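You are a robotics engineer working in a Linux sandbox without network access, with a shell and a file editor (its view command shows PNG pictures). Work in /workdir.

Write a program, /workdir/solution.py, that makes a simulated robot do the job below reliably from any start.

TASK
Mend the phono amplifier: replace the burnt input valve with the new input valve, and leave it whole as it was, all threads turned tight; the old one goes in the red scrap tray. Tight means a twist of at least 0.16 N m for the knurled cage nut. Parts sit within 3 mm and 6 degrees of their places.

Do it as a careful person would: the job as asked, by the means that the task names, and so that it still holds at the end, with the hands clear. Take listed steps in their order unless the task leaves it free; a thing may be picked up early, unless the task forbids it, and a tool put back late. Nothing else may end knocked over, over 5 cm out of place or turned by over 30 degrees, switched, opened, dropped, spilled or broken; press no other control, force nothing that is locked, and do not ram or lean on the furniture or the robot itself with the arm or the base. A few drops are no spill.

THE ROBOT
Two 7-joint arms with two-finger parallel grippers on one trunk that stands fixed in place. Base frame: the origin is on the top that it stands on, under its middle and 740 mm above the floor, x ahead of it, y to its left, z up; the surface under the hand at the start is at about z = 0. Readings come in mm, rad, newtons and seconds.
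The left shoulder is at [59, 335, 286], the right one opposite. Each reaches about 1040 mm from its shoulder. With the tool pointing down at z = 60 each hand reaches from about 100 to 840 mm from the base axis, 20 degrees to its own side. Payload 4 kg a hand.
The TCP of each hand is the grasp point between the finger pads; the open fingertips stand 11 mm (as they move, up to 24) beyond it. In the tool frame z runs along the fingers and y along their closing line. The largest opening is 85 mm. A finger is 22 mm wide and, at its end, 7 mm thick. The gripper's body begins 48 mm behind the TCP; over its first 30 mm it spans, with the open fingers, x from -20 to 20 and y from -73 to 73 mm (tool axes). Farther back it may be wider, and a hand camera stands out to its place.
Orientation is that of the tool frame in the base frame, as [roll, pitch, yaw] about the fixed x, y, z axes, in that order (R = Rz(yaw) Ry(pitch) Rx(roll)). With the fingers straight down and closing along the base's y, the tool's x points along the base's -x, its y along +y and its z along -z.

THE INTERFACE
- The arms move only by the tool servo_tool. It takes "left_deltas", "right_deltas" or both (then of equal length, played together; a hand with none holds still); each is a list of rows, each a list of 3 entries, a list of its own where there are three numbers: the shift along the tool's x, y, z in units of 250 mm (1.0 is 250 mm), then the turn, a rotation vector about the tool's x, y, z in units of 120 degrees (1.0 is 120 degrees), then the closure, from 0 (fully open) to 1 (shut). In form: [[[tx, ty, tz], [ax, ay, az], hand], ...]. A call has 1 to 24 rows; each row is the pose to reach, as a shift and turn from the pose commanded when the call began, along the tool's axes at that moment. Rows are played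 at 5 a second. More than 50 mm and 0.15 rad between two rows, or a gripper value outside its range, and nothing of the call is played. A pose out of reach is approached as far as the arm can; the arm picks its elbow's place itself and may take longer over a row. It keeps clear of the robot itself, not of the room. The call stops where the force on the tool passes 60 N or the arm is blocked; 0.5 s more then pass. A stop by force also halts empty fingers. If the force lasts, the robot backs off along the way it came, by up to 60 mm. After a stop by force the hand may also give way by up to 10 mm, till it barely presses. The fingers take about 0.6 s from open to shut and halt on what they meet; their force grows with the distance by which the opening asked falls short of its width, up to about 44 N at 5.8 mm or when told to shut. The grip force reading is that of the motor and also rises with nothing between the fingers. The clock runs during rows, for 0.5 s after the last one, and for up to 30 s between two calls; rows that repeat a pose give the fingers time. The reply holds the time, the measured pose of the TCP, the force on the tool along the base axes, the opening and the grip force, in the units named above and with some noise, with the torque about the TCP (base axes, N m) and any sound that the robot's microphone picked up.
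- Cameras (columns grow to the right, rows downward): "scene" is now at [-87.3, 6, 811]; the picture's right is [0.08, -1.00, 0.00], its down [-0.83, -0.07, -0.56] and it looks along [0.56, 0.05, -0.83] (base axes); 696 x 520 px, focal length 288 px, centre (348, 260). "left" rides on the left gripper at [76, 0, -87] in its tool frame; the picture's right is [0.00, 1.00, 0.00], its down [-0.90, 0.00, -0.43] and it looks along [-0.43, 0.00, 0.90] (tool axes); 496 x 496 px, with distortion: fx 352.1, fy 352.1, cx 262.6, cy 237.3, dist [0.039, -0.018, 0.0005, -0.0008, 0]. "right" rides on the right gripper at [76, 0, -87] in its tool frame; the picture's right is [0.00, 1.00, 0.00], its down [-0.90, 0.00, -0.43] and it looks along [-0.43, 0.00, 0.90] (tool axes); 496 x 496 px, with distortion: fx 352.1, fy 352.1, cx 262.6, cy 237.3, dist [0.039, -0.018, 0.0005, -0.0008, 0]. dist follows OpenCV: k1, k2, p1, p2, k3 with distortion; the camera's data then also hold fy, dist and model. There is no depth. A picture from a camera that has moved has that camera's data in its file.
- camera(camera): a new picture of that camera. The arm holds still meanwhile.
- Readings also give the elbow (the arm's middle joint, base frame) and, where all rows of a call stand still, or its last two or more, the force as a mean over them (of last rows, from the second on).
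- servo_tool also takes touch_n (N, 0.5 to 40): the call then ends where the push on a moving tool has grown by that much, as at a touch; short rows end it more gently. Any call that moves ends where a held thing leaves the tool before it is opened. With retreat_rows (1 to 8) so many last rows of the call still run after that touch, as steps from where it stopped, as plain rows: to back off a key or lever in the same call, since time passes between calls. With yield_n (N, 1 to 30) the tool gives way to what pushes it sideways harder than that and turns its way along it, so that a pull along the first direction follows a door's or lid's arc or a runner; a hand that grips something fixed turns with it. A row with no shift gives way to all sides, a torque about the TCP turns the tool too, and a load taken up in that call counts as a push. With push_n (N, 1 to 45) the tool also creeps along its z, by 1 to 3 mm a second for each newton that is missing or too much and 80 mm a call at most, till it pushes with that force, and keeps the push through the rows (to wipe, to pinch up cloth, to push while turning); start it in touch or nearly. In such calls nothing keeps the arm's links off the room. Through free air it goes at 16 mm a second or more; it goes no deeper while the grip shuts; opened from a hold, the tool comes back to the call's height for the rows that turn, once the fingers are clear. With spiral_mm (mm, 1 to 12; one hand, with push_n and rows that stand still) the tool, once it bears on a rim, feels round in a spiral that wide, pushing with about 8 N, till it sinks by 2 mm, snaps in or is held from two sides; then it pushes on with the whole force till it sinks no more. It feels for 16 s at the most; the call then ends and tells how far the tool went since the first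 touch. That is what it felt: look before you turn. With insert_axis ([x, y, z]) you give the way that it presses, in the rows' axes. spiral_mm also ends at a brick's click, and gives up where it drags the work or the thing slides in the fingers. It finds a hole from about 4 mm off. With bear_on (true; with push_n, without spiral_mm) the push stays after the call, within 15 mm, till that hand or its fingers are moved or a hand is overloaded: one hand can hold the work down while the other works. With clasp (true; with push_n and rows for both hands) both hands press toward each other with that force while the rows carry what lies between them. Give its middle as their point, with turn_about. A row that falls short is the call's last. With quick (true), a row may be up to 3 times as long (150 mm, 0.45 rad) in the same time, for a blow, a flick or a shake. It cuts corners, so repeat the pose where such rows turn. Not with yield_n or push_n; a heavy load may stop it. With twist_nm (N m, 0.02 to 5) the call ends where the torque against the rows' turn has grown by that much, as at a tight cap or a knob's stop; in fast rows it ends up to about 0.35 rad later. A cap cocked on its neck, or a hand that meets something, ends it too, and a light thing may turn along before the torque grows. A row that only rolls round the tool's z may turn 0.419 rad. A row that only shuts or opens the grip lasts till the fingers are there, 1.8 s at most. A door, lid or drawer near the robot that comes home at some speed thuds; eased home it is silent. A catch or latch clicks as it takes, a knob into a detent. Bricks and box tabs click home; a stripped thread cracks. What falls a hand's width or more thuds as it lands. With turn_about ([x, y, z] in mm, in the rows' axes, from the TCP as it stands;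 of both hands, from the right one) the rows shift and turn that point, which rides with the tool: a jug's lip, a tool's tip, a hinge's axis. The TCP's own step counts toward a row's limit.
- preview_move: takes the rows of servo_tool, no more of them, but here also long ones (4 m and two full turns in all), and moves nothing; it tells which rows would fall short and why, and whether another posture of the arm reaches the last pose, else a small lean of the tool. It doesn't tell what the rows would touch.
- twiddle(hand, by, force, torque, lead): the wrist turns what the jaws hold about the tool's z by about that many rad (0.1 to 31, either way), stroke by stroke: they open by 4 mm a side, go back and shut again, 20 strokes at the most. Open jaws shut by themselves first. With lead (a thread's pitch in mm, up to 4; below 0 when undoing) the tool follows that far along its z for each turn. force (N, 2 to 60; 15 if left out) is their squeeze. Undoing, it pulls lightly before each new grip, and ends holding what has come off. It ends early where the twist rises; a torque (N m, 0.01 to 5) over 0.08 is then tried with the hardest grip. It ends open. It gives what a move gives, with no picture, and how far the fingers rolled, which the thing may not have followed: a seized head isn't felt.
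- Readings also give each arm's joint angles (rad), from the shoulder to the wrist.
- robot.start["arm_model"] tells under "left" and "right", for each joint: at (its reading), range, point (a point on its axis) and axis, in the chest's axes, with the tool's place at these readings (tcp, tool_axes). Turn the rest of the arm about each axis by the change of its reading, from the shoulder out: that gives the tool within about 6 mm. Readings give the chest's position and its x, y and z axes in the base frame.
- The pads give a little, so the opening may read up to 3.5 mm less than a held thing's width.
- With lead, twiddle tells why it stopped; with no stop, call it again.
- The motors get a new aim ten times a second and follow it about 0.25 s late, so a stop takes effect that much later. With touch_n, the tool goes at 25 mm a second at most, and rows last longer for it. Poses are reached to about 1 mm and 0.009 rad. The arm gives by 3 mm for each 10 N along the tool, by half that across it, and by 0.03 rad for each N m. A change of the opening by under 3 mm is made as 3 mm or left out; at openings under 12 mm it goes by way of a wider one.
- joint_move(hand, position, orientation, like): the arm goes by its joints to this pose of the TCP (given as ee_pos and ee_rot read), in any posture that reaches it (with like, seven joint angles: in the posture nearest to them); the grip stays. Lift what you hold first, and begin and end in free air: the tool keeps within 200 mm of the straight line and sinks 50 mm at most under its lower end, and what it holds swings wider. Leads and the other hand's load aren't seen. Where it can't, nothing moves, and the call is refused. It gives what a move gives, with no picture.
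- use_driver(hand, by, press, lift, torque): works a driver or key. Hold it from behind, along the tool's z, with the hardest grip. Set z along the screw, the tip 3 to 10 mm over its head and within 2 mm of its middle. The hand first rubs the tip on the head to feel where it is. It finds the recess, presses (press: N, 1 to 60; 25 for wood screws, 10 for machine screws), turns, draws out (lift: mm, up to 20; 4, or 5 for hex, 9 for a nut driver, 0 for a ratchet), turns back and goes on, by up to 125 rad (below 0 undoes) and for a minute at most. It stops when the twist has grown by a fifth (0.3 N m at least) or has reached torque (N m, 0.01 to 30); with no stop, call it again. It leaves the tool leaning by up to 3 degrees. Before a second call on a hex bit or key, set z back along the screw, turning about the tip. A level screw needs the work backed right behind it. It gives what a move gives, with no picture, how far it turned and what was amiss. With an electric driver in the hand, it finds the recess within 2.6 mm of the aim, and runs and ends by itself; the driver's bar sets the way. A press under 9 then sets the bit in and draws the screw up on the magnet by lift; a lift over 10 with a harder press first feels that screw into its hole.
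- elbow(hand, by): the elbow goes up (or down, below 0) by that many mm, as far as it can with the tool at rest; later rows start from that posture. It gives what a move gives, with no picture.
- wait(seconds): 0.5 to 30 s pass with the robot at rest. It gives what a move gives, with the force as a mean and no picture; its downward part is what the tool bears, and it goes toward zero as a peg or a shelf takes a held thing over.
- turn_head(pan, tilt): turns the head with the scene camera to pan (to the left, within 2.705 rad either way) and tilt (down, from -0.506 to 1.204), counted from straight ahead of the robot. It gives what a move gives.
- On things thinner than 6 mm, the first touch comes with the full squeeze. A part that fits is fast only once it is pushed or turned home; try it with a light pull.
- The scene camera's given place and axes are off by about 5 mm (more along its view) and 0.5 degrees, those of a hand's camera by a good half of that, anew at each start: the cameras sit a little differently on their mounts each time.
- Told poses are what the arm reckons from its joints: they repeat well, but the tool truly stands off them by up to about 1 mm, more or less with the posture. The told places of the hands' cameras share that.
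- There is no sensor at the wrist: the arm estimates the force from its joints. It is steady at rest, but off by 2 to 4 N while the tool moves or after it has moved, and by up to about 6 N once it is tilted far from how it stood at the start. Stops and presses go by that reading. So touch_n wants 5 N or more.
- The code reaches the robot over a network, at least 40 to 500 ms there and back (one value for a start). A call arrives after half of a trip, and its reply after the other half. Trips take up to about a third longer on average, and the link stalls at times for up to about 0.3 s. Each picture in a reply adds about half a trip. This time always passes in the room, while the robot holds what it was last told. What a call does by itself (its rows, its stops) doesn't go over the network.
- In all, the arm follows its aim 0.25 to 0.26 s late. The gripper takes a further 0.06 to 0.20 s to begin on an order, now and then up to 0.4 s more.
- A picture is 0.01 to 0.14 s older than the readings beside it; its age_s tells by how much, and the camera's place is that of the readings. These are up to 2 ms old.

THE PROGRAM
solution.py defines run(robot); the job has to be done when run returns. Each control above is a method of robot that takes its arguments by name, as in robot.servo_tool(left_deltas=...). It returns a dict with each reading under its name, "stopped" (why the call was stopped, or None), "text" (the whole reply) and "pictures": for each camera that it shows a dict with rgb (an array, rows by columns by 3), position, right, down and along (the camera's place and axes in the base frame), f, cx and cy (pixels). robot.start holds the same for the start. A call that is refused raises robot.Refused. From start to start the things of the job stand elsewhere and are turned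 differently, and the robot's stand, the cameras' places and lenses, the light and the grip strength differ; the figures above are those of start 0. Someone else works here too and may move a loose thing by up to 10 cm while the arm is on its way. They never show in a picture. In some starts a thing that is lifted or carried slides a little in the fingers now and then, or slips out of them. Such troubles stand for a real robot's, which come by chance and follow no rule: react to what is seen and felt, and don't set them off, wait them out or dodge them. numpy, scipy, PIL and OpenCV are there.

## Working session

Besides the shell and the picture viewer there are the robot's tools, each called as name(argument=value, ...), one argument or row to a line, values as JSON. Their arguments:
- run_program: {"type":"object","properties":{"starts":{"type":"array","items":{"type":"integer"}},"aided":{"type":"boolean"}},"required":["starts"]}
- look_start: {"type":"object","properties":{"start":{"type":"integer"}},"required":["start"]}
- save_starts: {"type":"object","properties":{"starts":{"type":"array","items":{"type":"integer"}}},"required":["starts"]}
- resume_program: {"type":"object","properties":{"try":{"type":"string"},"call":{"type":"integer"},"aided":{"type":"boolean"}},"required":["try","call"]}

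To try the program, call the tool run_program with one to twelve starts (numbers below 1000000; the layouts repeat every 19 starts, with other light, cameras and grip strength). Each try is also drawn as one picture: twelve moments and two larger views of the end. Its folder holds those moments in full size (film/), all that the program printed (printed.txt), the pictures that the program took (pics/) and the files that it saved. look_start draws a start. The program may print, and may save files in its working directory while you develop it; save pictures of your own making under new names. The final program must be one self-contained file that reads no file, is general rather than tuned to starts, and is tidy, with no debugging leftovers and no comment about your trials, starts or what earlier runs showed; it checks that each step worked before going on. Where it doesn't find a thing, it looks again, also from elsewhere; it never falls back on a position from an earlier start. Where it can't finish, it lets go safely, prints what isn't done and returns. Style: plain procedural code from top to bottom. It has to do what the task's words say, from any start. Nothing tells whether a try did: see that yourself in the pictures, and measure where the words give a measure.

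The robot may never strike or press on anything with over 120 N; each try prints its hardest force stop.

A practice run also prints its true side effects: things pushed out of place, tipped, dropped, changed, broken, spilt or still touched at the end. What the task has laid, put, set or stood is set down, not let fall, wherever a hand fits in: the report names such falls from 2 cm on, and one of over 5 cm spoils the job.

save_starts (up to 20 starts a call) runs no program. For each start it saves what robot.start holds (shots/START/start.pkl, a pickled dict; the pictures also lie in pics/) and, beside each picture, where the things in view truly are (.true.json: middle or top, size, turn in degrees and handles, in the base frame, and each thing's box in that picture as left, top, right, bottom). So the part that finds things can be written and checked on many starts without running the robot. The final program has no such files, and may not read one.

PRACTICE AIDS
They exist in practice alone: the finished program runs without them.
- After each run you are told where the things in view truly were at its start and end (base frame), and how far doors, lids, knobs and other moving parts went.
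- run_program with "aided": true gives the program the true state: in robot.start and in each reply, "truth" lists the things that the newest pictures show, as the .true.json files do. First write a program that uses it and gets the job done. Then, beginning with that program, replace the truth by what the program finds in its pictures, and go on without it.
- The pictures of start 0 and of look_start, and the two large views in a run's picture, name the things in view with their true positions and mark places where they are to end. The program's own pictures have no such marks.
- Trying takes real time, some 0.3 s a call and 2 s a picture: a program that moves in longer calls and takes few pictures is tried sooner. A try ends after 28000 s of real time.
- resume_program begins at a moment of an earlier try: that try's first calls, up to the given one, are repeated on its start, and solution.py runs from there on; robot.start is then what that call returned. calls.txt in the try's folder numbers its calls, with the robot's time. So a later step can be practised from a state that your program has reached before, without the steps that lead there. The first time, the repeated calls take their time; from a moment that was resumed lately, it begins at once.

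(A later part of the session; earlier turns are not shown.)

```bash
cd /workdir; cat dev/p2_vision.py dev/p3_models.py; cat dev/hooks.py
```

```text
def box(T, x, y, z):
    """A block with these ranges along the axes of T: its middle's pose and its half sizes."""
    ranges = np.array([x, y, z], float)
    return T @ frame(*ranges.mean(axis=1)), np.abs(ranges[:, 1] - ranges[:, 0]) / 2


def placed(T, boxes):
    return [(T @ pose, half) for pose, half in boxes]


def gripper_boxes(width):
    """The gripper's shape in the tool frame: its body and the two jointed fingers."""
    tip = tip_reach(width)
    crank = np.arccos((width / 2 - 5.0) / 57.1) - 0.983
    elbow = np.array([30.6 + 31.8 * np.cos(crank), -83 + 31.8 * np.sin(crank)])
    knuckle = np.array([width / 2 + 25.6, tip - 51])
    boxes = [box(EYE, (-20, 20), (-40, 40), (-80, -48)), box(EYE, (-38, 38), (-45, 45), (-160, -78))]
    for side in (EYE, frame(yaw=np.pi)):
        boxes.append(box(side, (-11, 11), (width / 2, width / 2 + 7), (tip - 38, tip)))
        for a, b, thick, wide in (((width / 2 + 4, tip - 8), (width / 2 + 10, tip - 40), 4, 8),
                                  ((width / 2 + 8, tip - 38), knuckle, 8, 14), (knuckle, elbow, 7, 14),
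                                  ((width / 2 + 8, tip - 42), (12.7, -77), 8, 20), (elbow, (30, -83), 8, 14)):
            dy, dz = np.subtract(b, a)
            link = side @ frame(0, *a, roll=np.arctan2(dz, dy))
            boxes.append(box(link, (-wide, wide), (-thick, np.hypot(dy, dz) + thick), (-thick, thick)))
    return boxes


def skin(boxes):
    """Points along all the edges of some boxes."""
    points = []
    for pose, half in boxes:
        ticks = [np.linspace(-1, 1, int(h / max(4.0, half.min() / 2)) + 2) for h in half]
        grid = np.array(np.meshgrid(*ticks)).reshape(3, -1).T
        points.append(apply(pose, grid[(np.abs(grid) == 1).sum(axis=1) >= 2] * half))
    return np.vstack(points)


def clearance(points, boxes):
    """The least distance from the points to the boxes; below 0 inside one."""
    poses, halves = np.array([b[0] for b in boxes]), np.array([b[1] for b in boxes])
    outside = np.abs((points - poses[:, None, :3, 3]) @ poses[:, :3, :3]) - halves[:, None]
    return float((np.linalg.norm(np.maximum(outside, 0), axis=2) + np.minimum(outside.max(axis=2), 0)).min())


def hidden(points, eye, boxes, margin=0.0):
    """Which points lie behind or inside one of the boxes, seen from the eye."""
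    covered = np.zeros(len(points), bool)
    for pose, half in boxes:
        start = apply(inverse(pose), eye)
        rays = apply(inverse(pose), points) - start + 1e-9
        near, far = (-half - margin - start) / rays, (half + margin - start) / rays
        enter, leave = np.minimum(near, far).max(axis=1), np.maximum(near, far).min(axis=1)
        covered |= (enter < leave) & (enter < 1) & (leave > 0)
    return covered


def make_view(camera, picture, width):
    told = np.eye(4)
    told[:3, :3] = Rotation.from_matrix(np.column_stack([picture[k] for k in ("right", "down", "along")])).as_matrix()
    told[:3, 3] = picture["position"]
    rgb = cv2.GaussianBlur(picture["rgb"].astype(np.float32) / 255, (0, 0), 0.7)
    red, green, blue = cv2.split(np.log(rgb + 0.03))
    return {"camera": camera, "told": told, "lab": cv2.cvtColor(rgb, cv2.COLOR_RGB2Lab),
            "tint": cv2.merge([red - blue, red - green, green]),
            "focus": np.array([picture["f"], picture.get("fy", picture["f"])]),
            "centre": np.array([picture["cx"], picture["cy"]]), "dist": picture.get("dist", np.zeros(5)), "load": [],
            "fingers": placed(told @ inverse(CAMERA_MOUNT), gripper_boxes(width)) if camera in HANDS else []}


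def camera_pose(view):
    return view["told"] @ state["mount"][view["camera"]]


def to_pixels(view, points):
    """Pixel places of points given in the camera's frame; far outside for those out of its field."""
    x, y = (points[:, :2] / np.maximum(points[:, 2:], 1e-3)).T
    r2 = np.minimum(x * x + y * y, 2.5)
    k1, k2, p1, p2, k3 = view["dist"]
    radial = 1 + r2 * (k1 + r2 * (k2 + r2 * k3))
    bent = np.column_stack([x * radial + 2 * p1 * x * y + p2 * (r2 + 2 * x * x),
                            y * radial + p1 * (r2 + 2 * y * y) + 2 * p2 * x * y])
    return np.clip(bent * view["focus"] + view["centre"], -3000, 3000)


def visible(view, points, boxes=(), lift=0.0):
    """Which points the picture shows; lift raises them toward the eye, off the faces that they lie on."""
    pose = camera_pose(view)
    eye, pixels = pose[:3, 3], to_pixels(view, apply(inverse(pose), points))
    seen = np.all((pixels > 3) & (pixels < np.array(view["lab"].shape[1::-1]) - 4), axis=1)
    sight = eye - points[seen]
    lifted = points[seen] + lift * sight / np.linalg.norm(sight, axis=1, keepdims=True)
    seen[seen] = ~(hidden(points[seen], eye, view["fingers"], 0.5) | hidden(lifted, eye, [*boxes, *view["load"]], 1.5))
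    return seen


def sample(image, pixels):
    return cv2.remap(image, pixels.astype(np.float32), None, cv2.INTER_LINEAR, borderMode=cv2.BORDER_REPLICATE)


def flatten(view, T, half, cell, boxes=()):
    """The picture's tint redrawn on the xy plane of T (columns along x, rows along y), and which cells it shows."""
    x, y = np.meshgrid(*[np.arange(-round(h / cell), round(h / cell) + 1) * cell for h in half])
    points = apply(T, np.column_stack([x.ravel(), y.ravel(), np.zeros(x.size)]))
    pixels = to_pixels(view, apply(inverse(camera_pose(view)), points))
    return sample(view["tint"], pixels.reshape(*x.shape, 2)), visible(view, points, boxes).reshape(x.shape)


def segment(a, b, spacing=3.0):
    """Edge samples, each a point and the edge's direction."""
    a, b = np.array(a, float), np.array(b, float)
    length = np.linalg.norm(b - a)
    count = max(2, int(length / spacing))
    return np.hstack([a + np.outer((np.arange(count) + 0.5) / count, b - a), np.tile((b - a) / length, (count, 1))])


def rectangle(x, y, z, spacing=3.0):
    corners = [(x[0], y[0], z), (x[1], y[0], z), (x[1], y[1], z), (x[0], y[1], z)]
    return np.vstack([segment(corners[i - 1], corners[i], spacing) for i in range(4)])


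def circle(x, y, z, radius, spacing=2.0):
    count = max(12, int(2 * np.pi * radius / spacing))
    angle = np.arange(count) * 2 * np.pi / count
    c, s, zero = np.cos(angle), np.sin(angle), np.zeros(count)
    return np.column_stack([x + radius * c, y + radius * s, z + zero, -s, c, zero])


def rounded(edges, eye, fillet):
    """The part of a top face's rounded border that stands out against what lies behind it."""
    outward, up = np.cross(edges[:, 3:], [0, 0, 1]), np.array([0, 0, 1])
    sight = np.column_stack([((eye - edges[:, :3]) * outward).sum(axis=1), eye[2] - edges[:, 2]])
    sight /= np.linalg.norm(sight, axis=1, keepdims=True)
    points = edges[:, :3] + fillet * ((sight[:, 1:] - 1) * outward - (sight[:, :1] + 1) * up)
    return np.hstack([points, edges[:, 3:]])[sight[:, 0] < -0.02]


def flanks(x, y, z, radius, eye, spacing=2.0):
    """The two outline edges of an upright cylinder."""
    toward, distance = np.arctan2(eye[1] - y, eye[0] - x), np.hypot(eye[0] - x, eye[1] - y)
    if distance < 1.3 * radius:
        return np.zeros((0, 6))
    angles = toward + np.array([-1, 1]) * np.arccos(radius / distance)
    return np.vstack([segment((x + radius * np.cos(a), y + radius * np.sin(a), z[0]),
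                              (x + radius * np.cos(a), y + radius * np.sin(a), z[1]), spacing) for a in angles])


def near_half(z, radius, eye):
    """The side of a ring round the z axis that faces the eye."""
    ring = circle(0, 0, z, radius, 1.5)
    return ring[ring[:, :2] @ eye[:2] > radius ** 2]


def dome(z, radius, eye):
    """The outline of a half ball that stands on the height z."""
    x, y, height = eye - [0, 0, z]
    distance = np.linalg.norm([x, y, height])
    facing = frame(0, 0, z, np.arctan2(y, x), np.arccos(height / distance))
    ring = circle(0, 0, radius ** 2 / distance, radius * np.sqrt(max(1 - (radius / distance) ** 2, 0)), 1.5)
    ring = np.hstack([apply(facing, ring[:, :3]), ring[:, 3:] @ facing[:3, :3].T])
    return ring[ring[:, 2] > z]


def edge_offsets(view, pixels, normals, reach):
    """How far along its normal each sample finds the clearest edge nearby, and how clear that is."""
    steps = np.arange(-reach - 1.5, reach + 1.6, 0.5)
    line = pixels[:, None] + steps[:, None] * normals[:, None]
    along = (normals[:, ::-1] * [1, -1])[:, None]
    profile = sum(sample(view["lab"], line + k * along) for k in (-1, 0, 1)) / 3
    slope = np.linalg.norm((profile[:, 2:] - profile[:, :-2]) * [1, 1.5, 1.5], axis=2)
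    before, here, after = slope[:, :-2], slope[:, 1:-1], slope[:, 2:]
    merit = np.sqrt(here) * ((here >= before) & (here > after)) * np.exp(-0.5 * (steps[2:-2] / reach) ** 2)
    index = np.arange(len(pixels)), merit.argmax(axis=1)
    shift = 0.25 * (before - after)[index] / np.minimum((before - 2 * here + after)[index], -1e-6)
    strength = here[index] * (merit[index] > 0)
    return steps[2:-2][index[1]] + np.clip(shift, -0.25, 0.25), strength ** 2 / (strength ** 2 + 2.0 ** 2)


def fit(items, spread, reaches=(6, 4, 3, 2, 1.5, 1.5)):
    """Finds the parameters that lay model edges on the pictures' edges.

    Each item is (view, edges, function from the parameters to the model's pose in the camera's frame).
    Returns the parameters and the share of the samples that found their edge."""
    values, spread = np.zeros(len(spread)), np.array(spread, float)
    items = [item for item in items if len(item[1])]
    if not items:
        return values, 0.0
    for reach in reaches:
        rows, offsets, weights = [], [], []
        for view, edges, pose_of in items:
            pixels = to_pixels(view, apply(pose_of(values), edges[:, :3]))
            tangents = to_pixels(view, apply(pose_of(values), edges[:, :3] + 0.1 * edges[:, 3:])) - pixels
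            normals = tangents[:, ::-1] * [1, -1] / (np.linalg.norm(tangents, axis=1, keepdims=True) + 1e-9)
            offset, weight = edge_offsets(view, pixels, normals, reach)
            rows.append(np.column_stack([
                ((to_pixels(view, apply(pose_of(values + step), edges[:, :3])) - pixels) * normals).sum(axis=1) * 1000
                for step in np.diag(spread / 1000)]))
            offsets.append(offset)
            weights.append(weight)
        slopes, offset, weight = np.vstack(rows), np.concatenate(offsets), np.concatenate(weights)
        step = np.zeros(len(spread))
        for _ in range(4):
            trust = weight / (1 + ((offset - slopes @ step) / (0.3 * reach)) ** 2)
            step = np.linalg.solve((slopes.T * trust) @ slopes + np.eye(len(spread)),
                                   (slopes.T * trust) @ offset - values / spread)
        values = values + step * spread
    return values, float(np.mean(weight * (np.abs(offset - slopes @ step) < 1.0)))


def shade(view, tint, colour):
    """How much of a colour each cell shows, from 0 to 1, judged against the board's own tint."""
    warm, red, light = np.moveaxis(tint - state["board tint"][view["camera"]], -1, 0)
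    grey = np.clip(-warm / 0.24, 0, 1)
    green = np.clip((-red - 0.12) / 0.1, 0, 1)
    return {"warm": np.clip(warm, -0.4, 0.4), "red": np.clip((red - 0.3) / 0.3, 0, 1), "green": green,
            "grey": grey * (1 - green), "dark": np.clip(-light / 1.3, -0.35, 1.85)}[colour]


def stencil(patches, yaw, cell):
    """A kernel that adds up the weighted means of patches (weight, x range, y range) turned by yaw."""
    radius = int(max(np.hypot(np.abs(x).max(), np.abs(y).max()) for _, x, y in patches) / cell) + 2
    gx, gy = np.meshgrid(*[np.arange(-radius, radius + 1, dtype=np.float32) * cell] * 2)
    u, v = gx * np.cos(yaw) + gy * np.sin(yaw), gy * np.cos(yaw) - gx * np.sin(yaw)
    kernel = np.zeros(gx.shape, np.float32)
    for weight, x, y in patches:
        inside = np.clip(np.minimum(u - x[0], x[1] - u) / cell + 0.5, 0, 1) * np.clip(
            np.minimum(v - y[0], y[1] - v) / cell + 0.5, 0, 1)
        kernel += weight * inside / inside.sum()
    return kernel


def border(weight, x, y, gap_width, band):
    """Four patches round a rectangle."""
    a, b = gap_width, gap_width + band
    return [(weight / 4, (x[0] - b, x[0] - a), y), (weight / 4, (x[1] + a, x[1] + b), y),
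            (weight / 4, x, (y[0] - b, y[0] - a)), (weight / 4, x, (y[1] + a, y[1] + b))]


def mirrored(patches):
    """Shares each patch's weight with its mirror image across the x axis."""
    return [(weight / 2, x, sorted(side * np.array(y))) for weight, x, y in patches for side in (-1, 1)]


def search(views, layers, region, half, cell, yaws, boxes=(), count=1):
    """The best places (score, pose) for a pattern of layers (height, colour, patches) in a level region."""
    maps = []
    for height, colour, _ in layers:
        total, seen = 0.0, 0.0
        for view in views:
            tint, shown = flatten(view, at_height(region, height), half, cell, boxes)
            total, seen = total + shade(view, tint, colour) * shown, seen + shown
        if colour == "dark":
            nearby = [ndimage.uniform_filter(1.0 * image, int(50 / cell)) for image in (total, seen)]
            total = np.where(seen, total, nearby[0] / (nearby[1] + 1e-3))
        maps.append((total / np.maximum(seen, 1)).astype(np.float32))
    scores = np.array([sum(cv2.filter2D(image, -1, stencil(layer[2], yaw, cell), borderType=cv2.BORDER_CONSTANT)
                           for image, layer in zip(maps, layers)) for yaw in yaws])
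    best, turn = scores.max(axis=0), scores.argmax(axis=0)
    peaks = np.argwhere(best == ndimage.maximum_filter(best, int(40 / cell)))
    peaks = peaks[np.argsort(-best[tuple(peaks.T)])[:count]]
    return [(float(best[i, j]), region @ frame((j - best.shape[1] // 2) * cell, (i - best.shape[0] // 2) * cell,
                                               yaw=yaws[turn[i, j]])) for i, j in peaks]


CAMERA_MOUNT = frame(76.4, 0.0, -87.0, np.pi / 2, 0.0, -0.4444)
BOARD_TOP, BOARD_HALF, TRAY_FLOOR, CHASSIS_TOP = 11.0, (360.0, 160.0), 15.0, 52.0
PITCH, THREAD, STROKE = 0.8, 38.8, 3.8

# A part's frame lies in the middle of its top face; the amplifier's lies under its middle valve, at z = 0.
SEATS = {"first nut": frame(-88, 0, 140.4), "second nut": frame(88, 0, 140.4), "cage": frame(0, 0, 128.0),
         "bar": frame(0, 0, 125.6), "shield": frame(-50, 0, 116.8), "burnt valve": frame(-50, 0, 107.0),
         "new valve": frame(-50, 0, 107.0)}
HEIGHT = {"nut": 12.2, "cage": 69.0, "bar": 12.6, "shield": 64.0, "valve": 52.0}
WIDTH = {"nut": 23.2, "cage": 54.0, "bar": 26.0, "shield": 29.7, "valve": 20.5}
GRIP_HEIGHT = {"nut": 14.0, "cage": 7.0, "bar": 13.0, "shield": -3.0, "valve": -3.0}
LYING, UPSIDE_DOWN = np.pi / 2, np.pi
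NUTS, COVERS = ["first nut", "second nut"], ["cage", "bar", "shield"]
ROUND, SLENDER = ("nut", "shield", "valve"), ("shield", "valve")
# Heights over the seat: those from which a part and its seat are looked at, and the greatest at which it may bear.
APPROACH = {"nut": (40, 16), "cage": (90, 20), "bar": (45, 20), "shield": (70,), "valve": (55,)}
FIRST_TOUCH = {"nut": 7.5, "cage": 0.7, "bar": 0.7, "shield": 3.5, "valve": 10.0}
# The tilts at which a part may be let go on the board; a nut settles on its foot or on its rim from them.
TILTS = {"nut": (0, 0.7, 1.72, UPSIDE_DOWN), "cage": (0,), "bar": (0,), "shield": (0, LYING), "valve": (0, LYING)}

SHAPES = {
    "nut": [box(EYE, (-12, 12), (-12, 12), (-12, 0))],
    "cage": [box(EYE, (-100, 100), (-27, 27), (-3, 0)), box(EYE, (-80, 80), (-27, 27), (-69, 0))],
    "bar": [box(EYE, (-98, 98), (-11, 11), (-4, 0)), box(EYE, (-30, 30), (-13, 13), (-12.6, 0))],
    "shield": [box(EYE, (-15, 15), (-15, 15), (-64, 0))],
    "valve": [box(EYE, (-10, 10), (-10, 10), (-52, 0))],
    "block": [box(EYE, (-16, 16), (-16, 16), (11, 20))],
    "tray": [box(EYE, (-65, 65), (-45, 45), (11, 15))]
    + [box(EYE, (-65, 65), (41 * s, 45 * s), (11, 39)) for s in (-1, 1)]
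    + [box(EYE, (61 * s, 65 * s), (-45, 45), (11, 39)) for s in (-1, 1)],
    "amp": [box(EYE, (-105, 105), (-47, 103), (11, 52)), box(EYE, (55, 88), (-60, -47), (20, 44)),
            box(EYE, (-11, 61), (-11, 11), (52, 118))]
    + [box(frame(70 * s, 76, yaw=i * np.pi / 4), (-22, 22), (-9, 9), (52, 93)) for s in (-1, 1) for i in range(4)]
    + [box(frame(88 * s), (-6, 6), (-6, 6), (52, 122)) for s in (-1, 1)]
    + [box(frame(88 * s), (-2.5, 2.5), (-2.5, 2.5), (122, 137)) for s in (-1, 1)],
}
# In the board's frame: the ground, sunk by a fingertip's leeway, and the room that is left to the things around it.
SURROUNDINGS = [box(EYE, (-360, 360), (-160, 160), (-40, 3)), box(EYE, (-900, 900), (-900, 900), (-40, -8)),
                box(frame(0, 170, roll=-0.3), (-900, 900), (0, 120), (0, 290)),
                box(EYE, (-900, 900), (255, 900), (0, 275))] + [
    box(frame(yaw=turn) @ frame(385, pitch=0.6), (0, 200), (-170, 170), (0, 160)) for turn in (0, np.pi)]
TRUNK = [box(EYE, (-60, 60), (-60, 60), (0, 900))] + [
    box(frame(*SHOULDER[hand]), (-90, 90), (-90, 90), (-286, 60)) for hand in HANDS]
CAMERA_AND_WRIST = [box(EYE, (38, 102), (-28, 28), (-130, -72)), box(EYE, (30, 88), (-48, 48), (-168, -138)),
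                    box(EYE, (-56, -36), (-20, 20), (-104, -63)), box(EYE, (-58, 58), (-58, 58), (-370, -160))]

# Patterns to search for: layers of (height, colour, patches), each patch a weight with its x and y ranges.
PATTERNS = {
    "board": [(BOARD_TOP, "warm", border(1, (-360, 360), (-160, 160), 0, 14)
               + border(-1, (-346, 346), (-146, 146), 0, 14))],
    "tray": [(34, "red", [(1, (-65, 65), (-45, 45))] + border(-1, (-65, 65), (-45, 45), 3, 12))],
    "block": [(18, "grey", border(1, (-9, 9), (-9, 9), 0, 6) + border(-0.7, (-16, 16), (-16, 16), 2, 4)
               + [(-0.3, (-4, 4), (-4, 4))])],
    "amp": [(52, "green", [(1, (-105, 105), (-47, 103))] + border(-1, (-105, 105), (-47, 103), 2, 15)),
            (92, "grey", [(0.25, (-86, -54), (60, 92)), (0.25, (54, 86), (60, 92)), (-0.5, (-35, 35), (60, 92))])],
}
LYING_VALVES = {
    "new valve": ("grey", mirrored([(0.7, (-11, 11), (-5, 5)), (0.45, (-24, -15), (-4, 4)), (0.15, (17, 25), (-4, 4)),
                                    (-0.35, (-33, -27), (-7, 7)), (-0.25, (12.5, 15), (-8, 8)),
                                    (-0.15, (-15, -12.5), (-8, 8)), (-0.55, (-24, 26), (10, 15))])),
    "burnt valve": ("dark", mirrored([(1, (-10, 17), (-9, 9)), (-0.6, (-22, -12), (-6, 6)),
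                                      (-0.3, (-10, 17), (11, 15)), (-0.1, (19, 24), (-8, 8))])),
}


def kind_of(name):
    return name.split()[-1]


def outline(name, eye):
    """The edges by which a thing is measured, in its own frame, as an eye in that frame sees them."""
    kind = kind_of(name)
    if kind == "amp":
        edges = [rounded(rectangle((-104.5, 104.5), (-46.4, 102.6), 51.7), eye, 0.0)]
        edges += [rounded(circle(x, 75.8, 92.6, 21.55), eye, 2.0) for x in (-69.8, 69.8)]
    elif kind == "socket":
        edges = [circle(-50, 0, 61.5, radius, 1.0) for radius in (6.6, 11.8)]
    elif kind == "board":
        edges = [rectangle((-360, 360), (-160, 160), BOARD_TOP, 8.0)]
    elif kind == "tray":
        edges = [rounded(rectangle((-64.5, 64.5), (-44.5, 44.5), 38.5), eye, 0.0)]
    elif kind == "cage":
        edges = [rectangle((-100, 100), (-27, 27), 0)] + [circle(x, 0, 0, 7.9) for x in (-50, 0, 50)]
    elif kind == "bar":
        edges = [segment((32 * s, y, 0), (98 * s, y, 0)) for s in (-1, 1) for y in (-11, 11)]
        edges += [segment((x, -11, 0), (x, 11, 0), 2.0) for x in (-97.9, 97.9)]
        edges += [circle(x, 0, 0, 6.3) for x in (-50, 0, 50)]
    elif kind == "nut":
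        slope = (eye[2] + 5) / np.hypot(*eye[:2])
        rim, hole = (0, 0) if slope > 0 else (-9, -12.2)
        edges = [circle(0, 0, rim, 11.9, 1.5), circle(0, 0, hole, 2.6, 0.6)] * int(abs(slope) > 0.2)
        edges += [near_half(0, 11.9, eye), near_half(-9, 11.9, eye), near_half(-12, 7, eye),
                  flanks(0, 0, (-9, 0), 11.9, eye)] * int(abs(slope) < 0.7)
    elif kind == "shield":
        edges = [circle(0, 0, 0, 14.3, 1.2), circle(0, 0, 0, 6.8, 1.2), flanks(0, 0, (-62, -4), 14.8, eye, 6.0),
                 near_half(-64, 14.8, eye)]
    elif name == "burnt valve":
        edges = [dome(-10.2, 10.55, eye), circle(0, 0, 0, 1.7, 0.9), near_half(-15, 10.4, eye),
                 near_half(-43.5, 10.1, eye), flanks(0, 0, (-43, -16), 10.2, eye, 4.0)]
    else:
        edges = [dome(-10.25, 10.2, eye), near_half(-14.8, 9.15, eye), flanks(0, 0, (-44, -12), 10.2, eye, 4.0)]
        if eye[2] > 0.6 * np.hypot(*eye[:2]):
            edges += [circle(0, 0, -3.7, 6.45, 1.5), near_half(-44.8, 10.15, eye)]
        else:
            edges += [near_half(-38.2, 9.15, eye)]
    return np.vstack(edges)


def top_pattern(kind, ground):
    """The pattern of a part that stands on that ground."""
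    x, y, _ = SHAPES[kind][0][1]
    inset, sunk = 0.3 * x if kind in ROUND else 1.0, 5.0 * (kind in ("valve", "nut"))
    return [(ground + HEIGHT[kind] - sunk, "red" if kind == "bar" else "grey",
             [(1, (inset - x, x - inset), (inset - y, y - inset))] + border(-1, (-x, x), (-y, y), 2, 6))]


def lying_pattern(name, ground):
    """The pattern of a round part that lies on that ground."""
    x, y = HEIGHT[kind_of(name)] / 2, WIDTH[kind_of(name)] / 2
    rod = [(1, (3 - x, x - 3), (2 - y, y - 2))] + border(-1, (-x, x), (-y, y), 2, 5)
    if ground == TRAY_FLOOR:
        return [(ground + y, "red", [(-weight, *ranges) for weight, *ranges in rod])]
    return [(ground + y, *LYING_VALVES.get(name, ("grey", rod)))]


def resting(kind, tilt=0.0):
    """A part's frame, tilted with its foot toward x, in a level frame on the ground under its middle."""
    height = (HEIGHT[kind] * abs(np.cos(tilt)) + WIDTH[kind] * np.sin(tilt)) / 2
    return frame(z=height, pitch=-tilt) @ frame(z=HEIGHT[kind] / 2)


def tilt_of(pose):
    return LYING * round(np.arccos(np.clip(pose[2, 2], -1, 1)) / LYING)


def top_grips(kind):
    """Tool poses, in the part's frame, that take an upright part from above."""
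    headings = np.arange(24) * np.pi / 12 if kind in ROUND else (0, np.pi)
    return [frame(z=GRIP_HEIGHT[kind], yaw=heading) @ FLIP for heading in headings]


def side_grip(kind, heading, lean, tilt=LYING, offset=0.0):
    """The tool pose, in the part's frame, that takes a fallen part by its middle, the fingertips close to the ground."""
    tips = frame(yaw=heading) @ frame(offset - 9 * np.sin(lean), 0, 2 + 11 * abs(np.sin(lean)), pitch=lean)
    return inverse(resting(kind, tilt)) @ tips @ frame(z=tip_reach(WIDTH[kind])) @ FLIP




# ---------------- development hooks ----------------
import pickle, time, traceback, copy, sys
_LOG=open('log.txt','w'); _N={'call':0,'depth':0,'q':[],'truth':{}}
def _r(v,n=1): return np.round(np.asarray(v,float),n).tolist()
def _P(T):
    u=unframe(T); return '%s%s'%(_r(u[:3]),_r(np.degrees(u[3:])))
def _f(v):
    if isinstance(v,np.ndarray): return (_P(v@FLIP)+'^' if v[2,2]<-0.2 else _P(v)) if v.shape==(4,4) else str(_r(v,3 if v.size>3 else 1))
    if isinstance(v,dict): return 'view' if 'told' in v else '{}'
    if isinstance(v,(list,tuple)): return '('+','.join(_f(x) for x in v[:4])+(',..' if len(v)>4 else '')+')'
    if isinstance(v,float): return '%.2f'%v
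    return str(v)[:40]
def log(*a): print(' '*_N['depth']+' '.join(str(x) for x in a),file=_LOG,flush=True)
_call=call
def call(control,**k):
    r=_call(control,**k); _N['call']+=1
    for t in r.get('truth',[]):
        if 'centre' in t: _N['truth'].setdefault(t['name'],[])
    for n in {t['name'] for t in r.get('truth',[]) if 'centre' in t}: _N['truth'][n]=[t for t in r['truth'] if t['name']==n and 'centre' in t]
    if control=='camera':
        pickle.dump({k_:v for k_,v in state.items() if k_ not in('robot','skins','reading')}|{'width':{h:reading(h,'width') for h in HANDS},'truth':r.get('truth'),'camera':k['camera']},open('st%04d.pkl'%_N['call'],'wb'))
        log('#%d'%_N['call'],'camera',k['camera'])
    else:
        h=k.get('hand') or ('left' if 'left_deltas' in k else 'right')
        ex=[l[:230] for l in r['text'].split('\n') if l and not l.startswith(('left_','right_','clock','chest','head pan')) and 'joints allow' not in l]
        log('#%d'%_N['call'],'t%.0f'%r['clock'],control[:5],h[0],len(k.get(h+'_deltas',[])),{a:b for a,b in k.items() if 'deltas' not in a and a not in('hand','position','orientation','like')} or '',_P(tool(h)@FLIP),'F',r[h+'_force'],'Tz',r[h+'_wrist_torque'][2],'w',r[h+'_width'],'g',r[h+'_gripper_force'],'q',_r(r[h+'_joint angles'][2::2]),'el%.0f'%np.degrees(np.arcsin(min(1,(r[h+'_elbow'][2]-286)/421))),ex or '')
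    return r
def _wrap(name,pre=True):
    f=globals()[name]
    def g(*a,**k):
        if pre: log('>',name,*[_f(x) for x in a]); _N['depth']+=1
        t=time.process_time()
        if name=='best_match': _N['mute']=1; _N['qq']=[]
        if name=='check_load': _N['q']=[]
        try: r=f(*a,**k)
        except Trouble as e:
            if not hasattr(e,'seen'): log('!! Trouble',e); e.seen=1
            raise
        finally:
            if pre: _N['depth']-=1
        dt=time.process_time()-t
        if name in('best_match',): _N['mute']=0
        if _N.get('mute') or name=='fit': pass
        elif not pre: log('=',name,*[_f(x) for x in a if isinstance(x,str)],_f(r),'cpu%.1f'%dt if dt>1 else '','q%.2f'%max(_N['qq']+[0]) if name=='best_match' else '')
        elif r is not None and name!='check_load' and name!='survey': log('<',name,_f(r))
        if name=='check_load' and state['held']: log('  in hand',_P(inverse(state['held']['grip']@FLIP)),'q%.2f n%d'%(max(_N['q']),len(_N['q'])))
        if name=='fit': _N['q'].append(r[1]); _N.setdefault('qq',[]).append(r[1])
        return r
    globals()[name]=g
for _n in 'overview calibrate survey find_part spot_part check_load grasp pick release set_down stand_up unscrew remove scrap refit descend recover let_go plug_in press_down screw_on ease_aside'.split():
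    if _n in globals(): _wrap(_n)
for _n in 'measure search choose_grip choose_spot fit match_lying match_standing best_match likely_places match_seated'.split(): _wrap(_n,False)
_run=run
def run(robot):
    try: _run(robot)
    except Exception as e:
        log(traceback.format_exc()); print('EXC',repr(e)[:200])
    log('mounts',{h:_P(m) for h,m in state['mount'].items()})
```

```bash
cd /workdir; for s in 73 77 79 75; do echo "== $s"; cat runs/032_start$s/printed.txt | head -20; grep -n "Trouble" runs/032_start$s/log.txt; done; ls runs/032_start73
```

```text
== 73
Trying again: the first nut has left the fingers
Trying again: the first nut has left the fingers
Trying again: the first nut has left the fingers
The job is done.
257:  !! Trouble the first nut has left the fingers
824: !! Trouble the first nut has left the fingers
1003:    !! Trouble the first nut has left the fingers
== 77
Trying again: the second nut has left the fingers
Trying again: the first nut has left the fingers
The job is done.
359:   !! Trouble the second nut has left the fingers
909: !! Trouble the first nut has left the fingers
== 79
Trying again: the first nut has left the fingers
The job is done.
243:  !! Trouble the first nut has left the fingers
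== 75
Trying again: the first nut isn't where it was
The job is done.
770:    !! Trouble the first nut isn't where it was
calls.txt
film
film.png
log.txt
pics
printed.txt
solution.py
st0015.pkl
st0021.pkl
st0025.pkl
st0029.pkl
st0033.pkl
st0037.pkl
st0049.pkl
st0053.pkl
st0057.pkl
st0060.pkl
st0064.pkl
st0068.pkl
st0072.pkl
st0076.pkl
st0080.pkl
st0086.pkl
st0090.pkl
st0093.pkl
st0095.pkl
st0098.pkl
st0105.pkl
st0110.pkl
st0114.pkl
st0116.pkl
st0119.pkl
st0126.pkl
st0131.pkl
st0137.pkl
st0151.pkl
st0161.pkl
st0165.pkl
st0169.pkl
st0173.pkl
st0179.pkl
st0183.pkl
st0188.pkl
st0202.pkl
st0206.pkl
st0211.pkl
st0216.pkl
st0220.pkl
st0225.pkl
st0230.pkl
st0234.pkl
st0238.pkl
st0243.pkl
st0248.pkl
st0253.pkl
st0257.pkl
st0261.pkl
st0266.pkl
st0270.pkl
st0274.pkl
st0280.pkl
st0288.pkl
st0291.pkl
st0293.pkl
st0296.pkl
st0301.pkl
st0306.pkl
st0311.pkl
st0313.pkl
st0316.pkl
st0321.pkl
st0332.pkl
st0337.pkl
st0339.pkl
st0342.pkl
st0347.pkl
st0349.pkl
st0354.pkl
st0358.pkl
st0360.pkl
st0363.pkl
st0368.pkl
st0370.pkl
st0374.pkl
st0378.pkl
st0380.pkl
st0383.pkl
st0388.pkl
st0390.pkl
st0393.pkl
st0405.pkl
st0410.pkl
st0412.pkl
st0415.pkl
st0424.pkl
st0428.pkl
st0432.pkl
st0436.pkl
st0441.pkl
st0445.pkl
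st0450.pkl
st0455.pkl
st0457.pkl
st0460.pkl
st0466.pkl
st0471.pkl
st0485.pkl
st0487.pkl
st0490.pkl
st0497.pkl
st0502.pkl
st0515.pkl
st0517.pkl
st0520.pkl
st0526.pkl
st0530.pkl
st0534.pkl
st0538.pkl
st0544.pkl
st0548.pkl
st0551.pkl
st0553.pkl
st0556.pkl
st0561.pkl
st0563.pkl
st0566.pkl
st0578.pkl
```

```bash
cd /workdir; sed -n '225,260p;795,826p;985,1004p' runs/032_start73/log.txt | cut -c1-330
```

```text
   #136 t270 servo l 1  [400.6, -160.0, 209.3][15.4, 0.3, -0.0] F [0.8, 3.5, -2.6] Tz -0.01 w 39.3 g 0.0 q [-0.0, 0.0, 1.9] el46 
   #137 camera left
   > spot_part (view) first nut
    = measure amp ([468.4, -103.8, 0.1][39.1, 0.0, -0.0],0.90)  
    = measure first nut ([400.0, -159.3, 141.1][39.1, 0.0, -0.0],0.94)  
    = measure first nut ([399.8, -159.4, 141.5][39.1, 0.0, -0.0],0.94)  
    = measure first nut ([399.6, -159.4, 141.9][39.1, 0.0, -0.0],0.94)  
    = match_seated first nut [400.0, -159.3, 141.1][39.1, 0.0, -0.0]  
   #138 t274 servo l 4 {'touch_n': 9} [399.8, -157.8, 154.8][16.0, -0.2, -0.1] F [0.4, 2.0, -0.5] Tz 0.17 w 39.3 g 0.0 q [-0.1, 0.0, 1.9] el44 
   #139 t275 servo l 1  [400.0, -158.3, 155.0][16.0, -0.2, -0.2] F [1.1, 1.1, 0.6] Tz 0.07 w 22.1 g 50.6 q [-0.1, 0.0, 1.9] el44 
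  < grasp [0.2, -0.1, 13.8][-23.1, -0.0, 0.0]^
  > unscrew first nut left
   #140 t283 servo l 23  [400.5, -157.7, 155.4][16.0, -0.1, 0.0] F [1.2, 2.0, -0.3] Tz 0.13 w 32.3 g 0.0 q [-0.9, 0.7, 1.5] el35 
   #141 t292 servo l 23  [399.4, -158.1, 156.2][16.0, -0.1, 0.0] F [0.4, 2.7, 0.0] Tz 0.03 w 32.3 g 0.1 q [-1.0, 0.8, 1.4] el34 
   #142 t300 servo l 23  [399.8, -158.0, 156.1][15.9, -0.0, 0.1] F [2.2, 3.4, -0.9] Tz -0.04 w 32.3 g 0.0 q [-0.9, 0.8, 1.4] el34 
   #143 t308 servo l 23  [399.8, -158.1, 156.4][16.2, -0.0, -0.1] F [1.1, 1.2, 0.0] Tz 0.09 w 32.8 g 0.0 q [-0.9, 0.8, 1.4] el34 
   #144 t316 servo l 23  [400.4, -157.8, 157.2][16.2, -0.1, 0.0] F [2.4, 2.8, -0.3] Tz 0.11 w 32.3 g 0.0 q [-0.9, 0.8, 1.4] el34 
   #145 t324 servo l 23  [399.8, -158.2, 157.6][16.2, -0.0, 0.0] F [0.9, 3.3, 0.0] Tz 0.0 w 32.3 g 0.0 q [-0.9, 0.8, 1.4] el34 
   #146 t332 servo l 23  [399.8, -158.1, 158.4][16.2, -0.3, 0.0] F [1.5, 3.2, -1.9] Tz 0.18 w 32.3 g 0.1 q [-1.1, 0.9, 1.4] el32 
   #147 t340 servo l 23  [400.4, -158.0, 158.8][16.0, -0.1, -0.1] F [-0.2, 2.3, -0.8] Tz -0.11 w 32.3 g 0.2 q [-0.9, 0.8, 1.5] el35 
   #148 t368 twidd l 0 {'by': -20, 'lead': -0.8, 'force': 30} [399.7, -158.9, 164.7][-53.7, 0.1, -0.1] F [2.4, 2.4, -0.4] Tz 0.04 w 22.1 g 50.7 q [0.4, -0.3, -3.0] el43 ['fingers rolled: -8.203', 'strokes: 3', 'stopped: it has come off its thread and is still held']
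   #149 t370 servo l 5 {'touch_n': 10} [399.7, -158.4, 171.6][-53.6, 0.1, -0.1] F [1.1, 0.4, -0.9] Tz 0.19 w 22.1 g 50.1 q [0.4, -0.3, -3.0] el44 
  #150 t372 servo l 6  [399.8, -158.8, 197.0][-53.7, 0.1, 0.0] F [1.9, 1.5, -2.3] Tz 0.24 w 22.1 g 50.8 q [0.4, -0.3, -3.0] el45 
  > check_load
   #151 camera left
    in hand [-0.3, 0.1, -14.4][23.1, 0.0, 0.0] q0.85 n1
 = choose_spot first nut left [232.4, -74.1, 23.2][46.1, 0.0, -0.0] cpu1.6 
 > set_down [232.4, -74.1, 23.2][46.1, 0.0, -0.0]
  #152 t378 joint l 0  [357.6, -137.7, 196.8][-126.3, 0.3, -0.1] F [0.5, 3.5, -0.6] Tz 0.23 w 22.1 g 50.9 q [0.0, -0.0, -1.9] el52 
  #153 t383 joint l 0  [314.4, -116.0, 196.8][161.2, 0.1, -0.1] F [0.4, 1.0, -0.3] Tz 0.07 w 22.1 g 50.4 q [-0.0, 0.0, -0.7] el57 
  #154 t387 joint l 0  [275.6, -96.0, 196.8][95.7, -0.0, -0.2] F [2.0, 2.9, -2.1] Tz 0.04 w 22.1 g 51.1 q [-0.0, 0.0, 0.4] el61 
  #155 t389 joint l 0  [260.8, -89.6, 196.9][70.7, -0.1, -0.1] F [2.2, 1.7, -1.0] Tz -0.06 w 0.0 g 39.2 q [-0.0, 0.0, 0.8] el63 ['heard: thud', 'stopped (left hand): the held thing left the tool; the commanded pose is now the measured one']
  !! Trouble the first nut has left the fingers
> recover first nut
 #156 t391 servo l 1  [260.9, -89.5, 196.7][70.7, -0.1, -0.1] F [2.2, 1.7, -1.0] Tz -0.06 w 14.7 g 0.0 q [-0.0, 0.0, 0.8] el63 
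 #157 t393 servo l 6  [261.1, -89.0, 237.6][70.7, -0.0, -0.1] F [0.2, 4.6, -1.5] Tz -0.03 w 14.7 g 0.0 q [-0.0, 0.0, 0.8] el65 
  = measure second nut ([537.5, -49.4, 141.6][38.4, -0.0, 0.0],0.94)  
  = measure second nut ([537.7, -49.5, 142.1][38.4, -0.0, 0.0],0.94)  
  = match_seated second nut [537.5, -49.4, 141.6][38.4, -0.0, 0.0]  
> refit first nut
 > stand_up first nut
  = choose_grip first nut (left,[0.0, 0.0, 14.0][30.0, -0.0, 0.0]^)  
 = choose_grip first nut (left,[0.0, 0.0, 14.0][15.0, -0.0, 0.0]^)  
 > pick first nut (left,[0.0, 0.0, 14.0][15.0, -0.0, 0.0]^)
  > grasp first nut left [0.0, 0.0, 14.0][15.0, -0.0, 0.0]^
   #406 t1019 joint l 0  [436.9, -64.0, 210.9][134.5, 0.3, 0.2] F [1.9, 2.6, -1.6] Tz 0.04 w 35.3 g 0.0 q [-0.0, 0.0, -0.0] el54 
   #407 t1020 joint l 0  [361.9, -76.0, 211.0][123.7, 0.2, 0.3] F [2.5, 3.1, -2.5] Tz 0.04 w 35.3 g 0.1 q [-0.0, 0.0, 0.0] el59 
   #408 t1022 joint l 0  [261.6, -92.0, 211.2][108.6, -0.0, -0.0] F [2.7, 2.0, -1.0] Tz -0.01 w 35.3 g 0.0 q [-0.0, 0.0, 0.1] el64 
   #409 t1024 servo l 3  [262.4, -91.1, 92.0][109.2, -0.2, 0.1] F [1.0, 1.9, -0.6] Tz -0.06 w 39.3 g 0.1 q [-0.0, 0.0, 0.1] el54 
   #410 camera left
   > spot_part (view) first nut
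    = best_match first nut [262.2, -91.8, 23.6][93.8, 0.0, -0.0]  q0.89
   #411 t1027 servo l 4 {'touch_n': 9} [262.2, -92.0, 37.7][108.7, -0.2, 0.1] F [1.6, 1.2, -2.8] Tz 0.03 w 39.3 g 0.1 q [-0.0, 0.0, 0.1] el48 
   #412 camera left
   > spot_part (view) first nut
    = best_match first nut [262.1, -91.6, 23.7][93.8, 0.0, 0.0]  q0.91
   #413 t1029 servo l 1  [262.3, -91.7, 37.7][108.7, -0.1, 0.1] F [1.7, 1.8, -0.6] Tz 0.09 w 22.1 g 50.8 q [-0.0, 0.0, 0.1] el48 
  < grasp [-0.7, -0.2, 14.1][15.0, -0.0, 0.0]^
  #414 t1031 servo l 6  [261.9, -91.7, 62.6][108.7, -0.1, 0.1] F [1.1, -0.2, -2.5] Tz 0.13 w 22.1 g 50.6 q [-0.0, 0.0, 0.1] el51 
  > check_load
   #415 camera left
    in hand [0.0, 0.1, -14.1][-15.0, -0.0, -0.0] q0.87 n1
 #416 t1034 servo l 4  [261.7, -90.4, 193.2][108.6, -0.0, 0.1] F [2.1, 1.6, -1.9] Tz 0.12 w 22.1 g 50.7 q [-0.0, 0.0, 0.1] el62 
 #417 t1038 joint l 0  [326.5, -123.2, 194.8][167.2, 0.1, -0.1] F [0.9, 3.0, -1.9] Tz 0.02 w 22.1 g 51.1 q [0.0, 0.0, -0.8] el55 
 #418 t1042 joint l 0  [398.2, -158.5, 195.3][-127.8, -0.1, -0.1] F [1.9, 2.8, -2.5] Tz 0.14 w 0.0 g 38.3 q [0.0, -0.0, -1.9] el46 ['heard: thud', 'stopped (left hand): the held thing left the tool; the commanded pose is now the measured one']
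 !! Trouble the first nut has left the fingers
> recover first nut
 #419 t1044 servo l 1  [398.1, -158.5, 194.9][-127.8, -0.1, -0.2] F [1.9, 2.7, -2.5] Tz 0.14 w 14.7 g 0.0 q [0.0, -0.0, -1.9] el46 
    #509 t1228 joint l 0  [288.3, 234.0, 400.9][178.2, 6.3, 18.2] F [0.8, 2.2, -0.8] Tz 0.04 w 39.3 g 0.0 q [0.2, -0.3, -0.0] el74 
    #510 t1231 joint l 0  [288.8, 96.5, 400.3][160.6, 16.3, 21.1] F [2.1, 2.4, -1.4] Tz 0.01 w 39.3 g 0.1 q [0.2, -0.3, -0.1] el76 
    #511 t1232 joint l 0  [287.9, -13.3, 400.1][146.4, 25.8, 20.4] F [1.5, 1.7, -1.9] Tz -0.14 w 39.3 g 0.0 q [0.2, -0.3, -0.0] el82 
    #512 t1234 joint l 0  [287.3, -150.3, 400.5][126.3, 38.0, 12.6] F [2.1, 1.2, -2.1] Tz -0.08 w 39.3 g 0.1 q [-0.2, -0.2, 0.1] el85 
    #513 t1236 joint l 0  [287.0, -259.9, 400.6][106.5, 45.8, 0.1] F [1.7, 1.7, -1.1] Tz -0.03 w 39.3 g 0.1 q [-0.1, -0.1, 0.2] el75 
    #514 t1239 servo l 9  [287.9, -259.5, 75.9][106.6, 45.9, 0.2] F [2.0, 1.3, -0.5] Tz -0.14 w 39.3 g 0.0 q [-0.3, -0.1, 0.3] el44 
    #515 camera left
    > spot_part (view) first nut
     = best_match first nut [300.2, -302.5, 22.5][128.5, -90.0, 158.4]  q0.55
    #516 t1242 servo l 4 {'touch_n': 9} [298.7, -297.0, 37.4][106.6, 45.9, 0.1] F [0.6, 2.5, -2.5] Tz 0.03 w 39.3 g 0.0 q [-0.2, -0.1, 0.3] el37 
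    #517 camera left
    > spot_part (view) first nut
     = best_match first nut [300.8, -302.5, 22.4][128.8, -90.0, 158.4]  q0.70
    #518 t1244 servo l 1  [298.8, -297.1, 37.4][106.6, 45.9, 0.1] F [0.6, 2.6, -2.3] Tz 0.07 w 22.1 g 50.6 q [-0.2, -0.1, 0.3] el37 
   < grasp [14.8, 0.0, 5.0][180.0, -44.2, 0.0]^
   #519 t1246 servo l 6  [298.2, -297.4, 62.9][106.6, 45.9, 0.1] F [1.9, 2.3, -2.3] Tz -0.2 w 22.1 g 0.1 q [-0.2, -0.1, 0.3] el40 
   > check_load
    #520 camera left
    !! Trouble the first nut has left the fingers
> recover first nut
```

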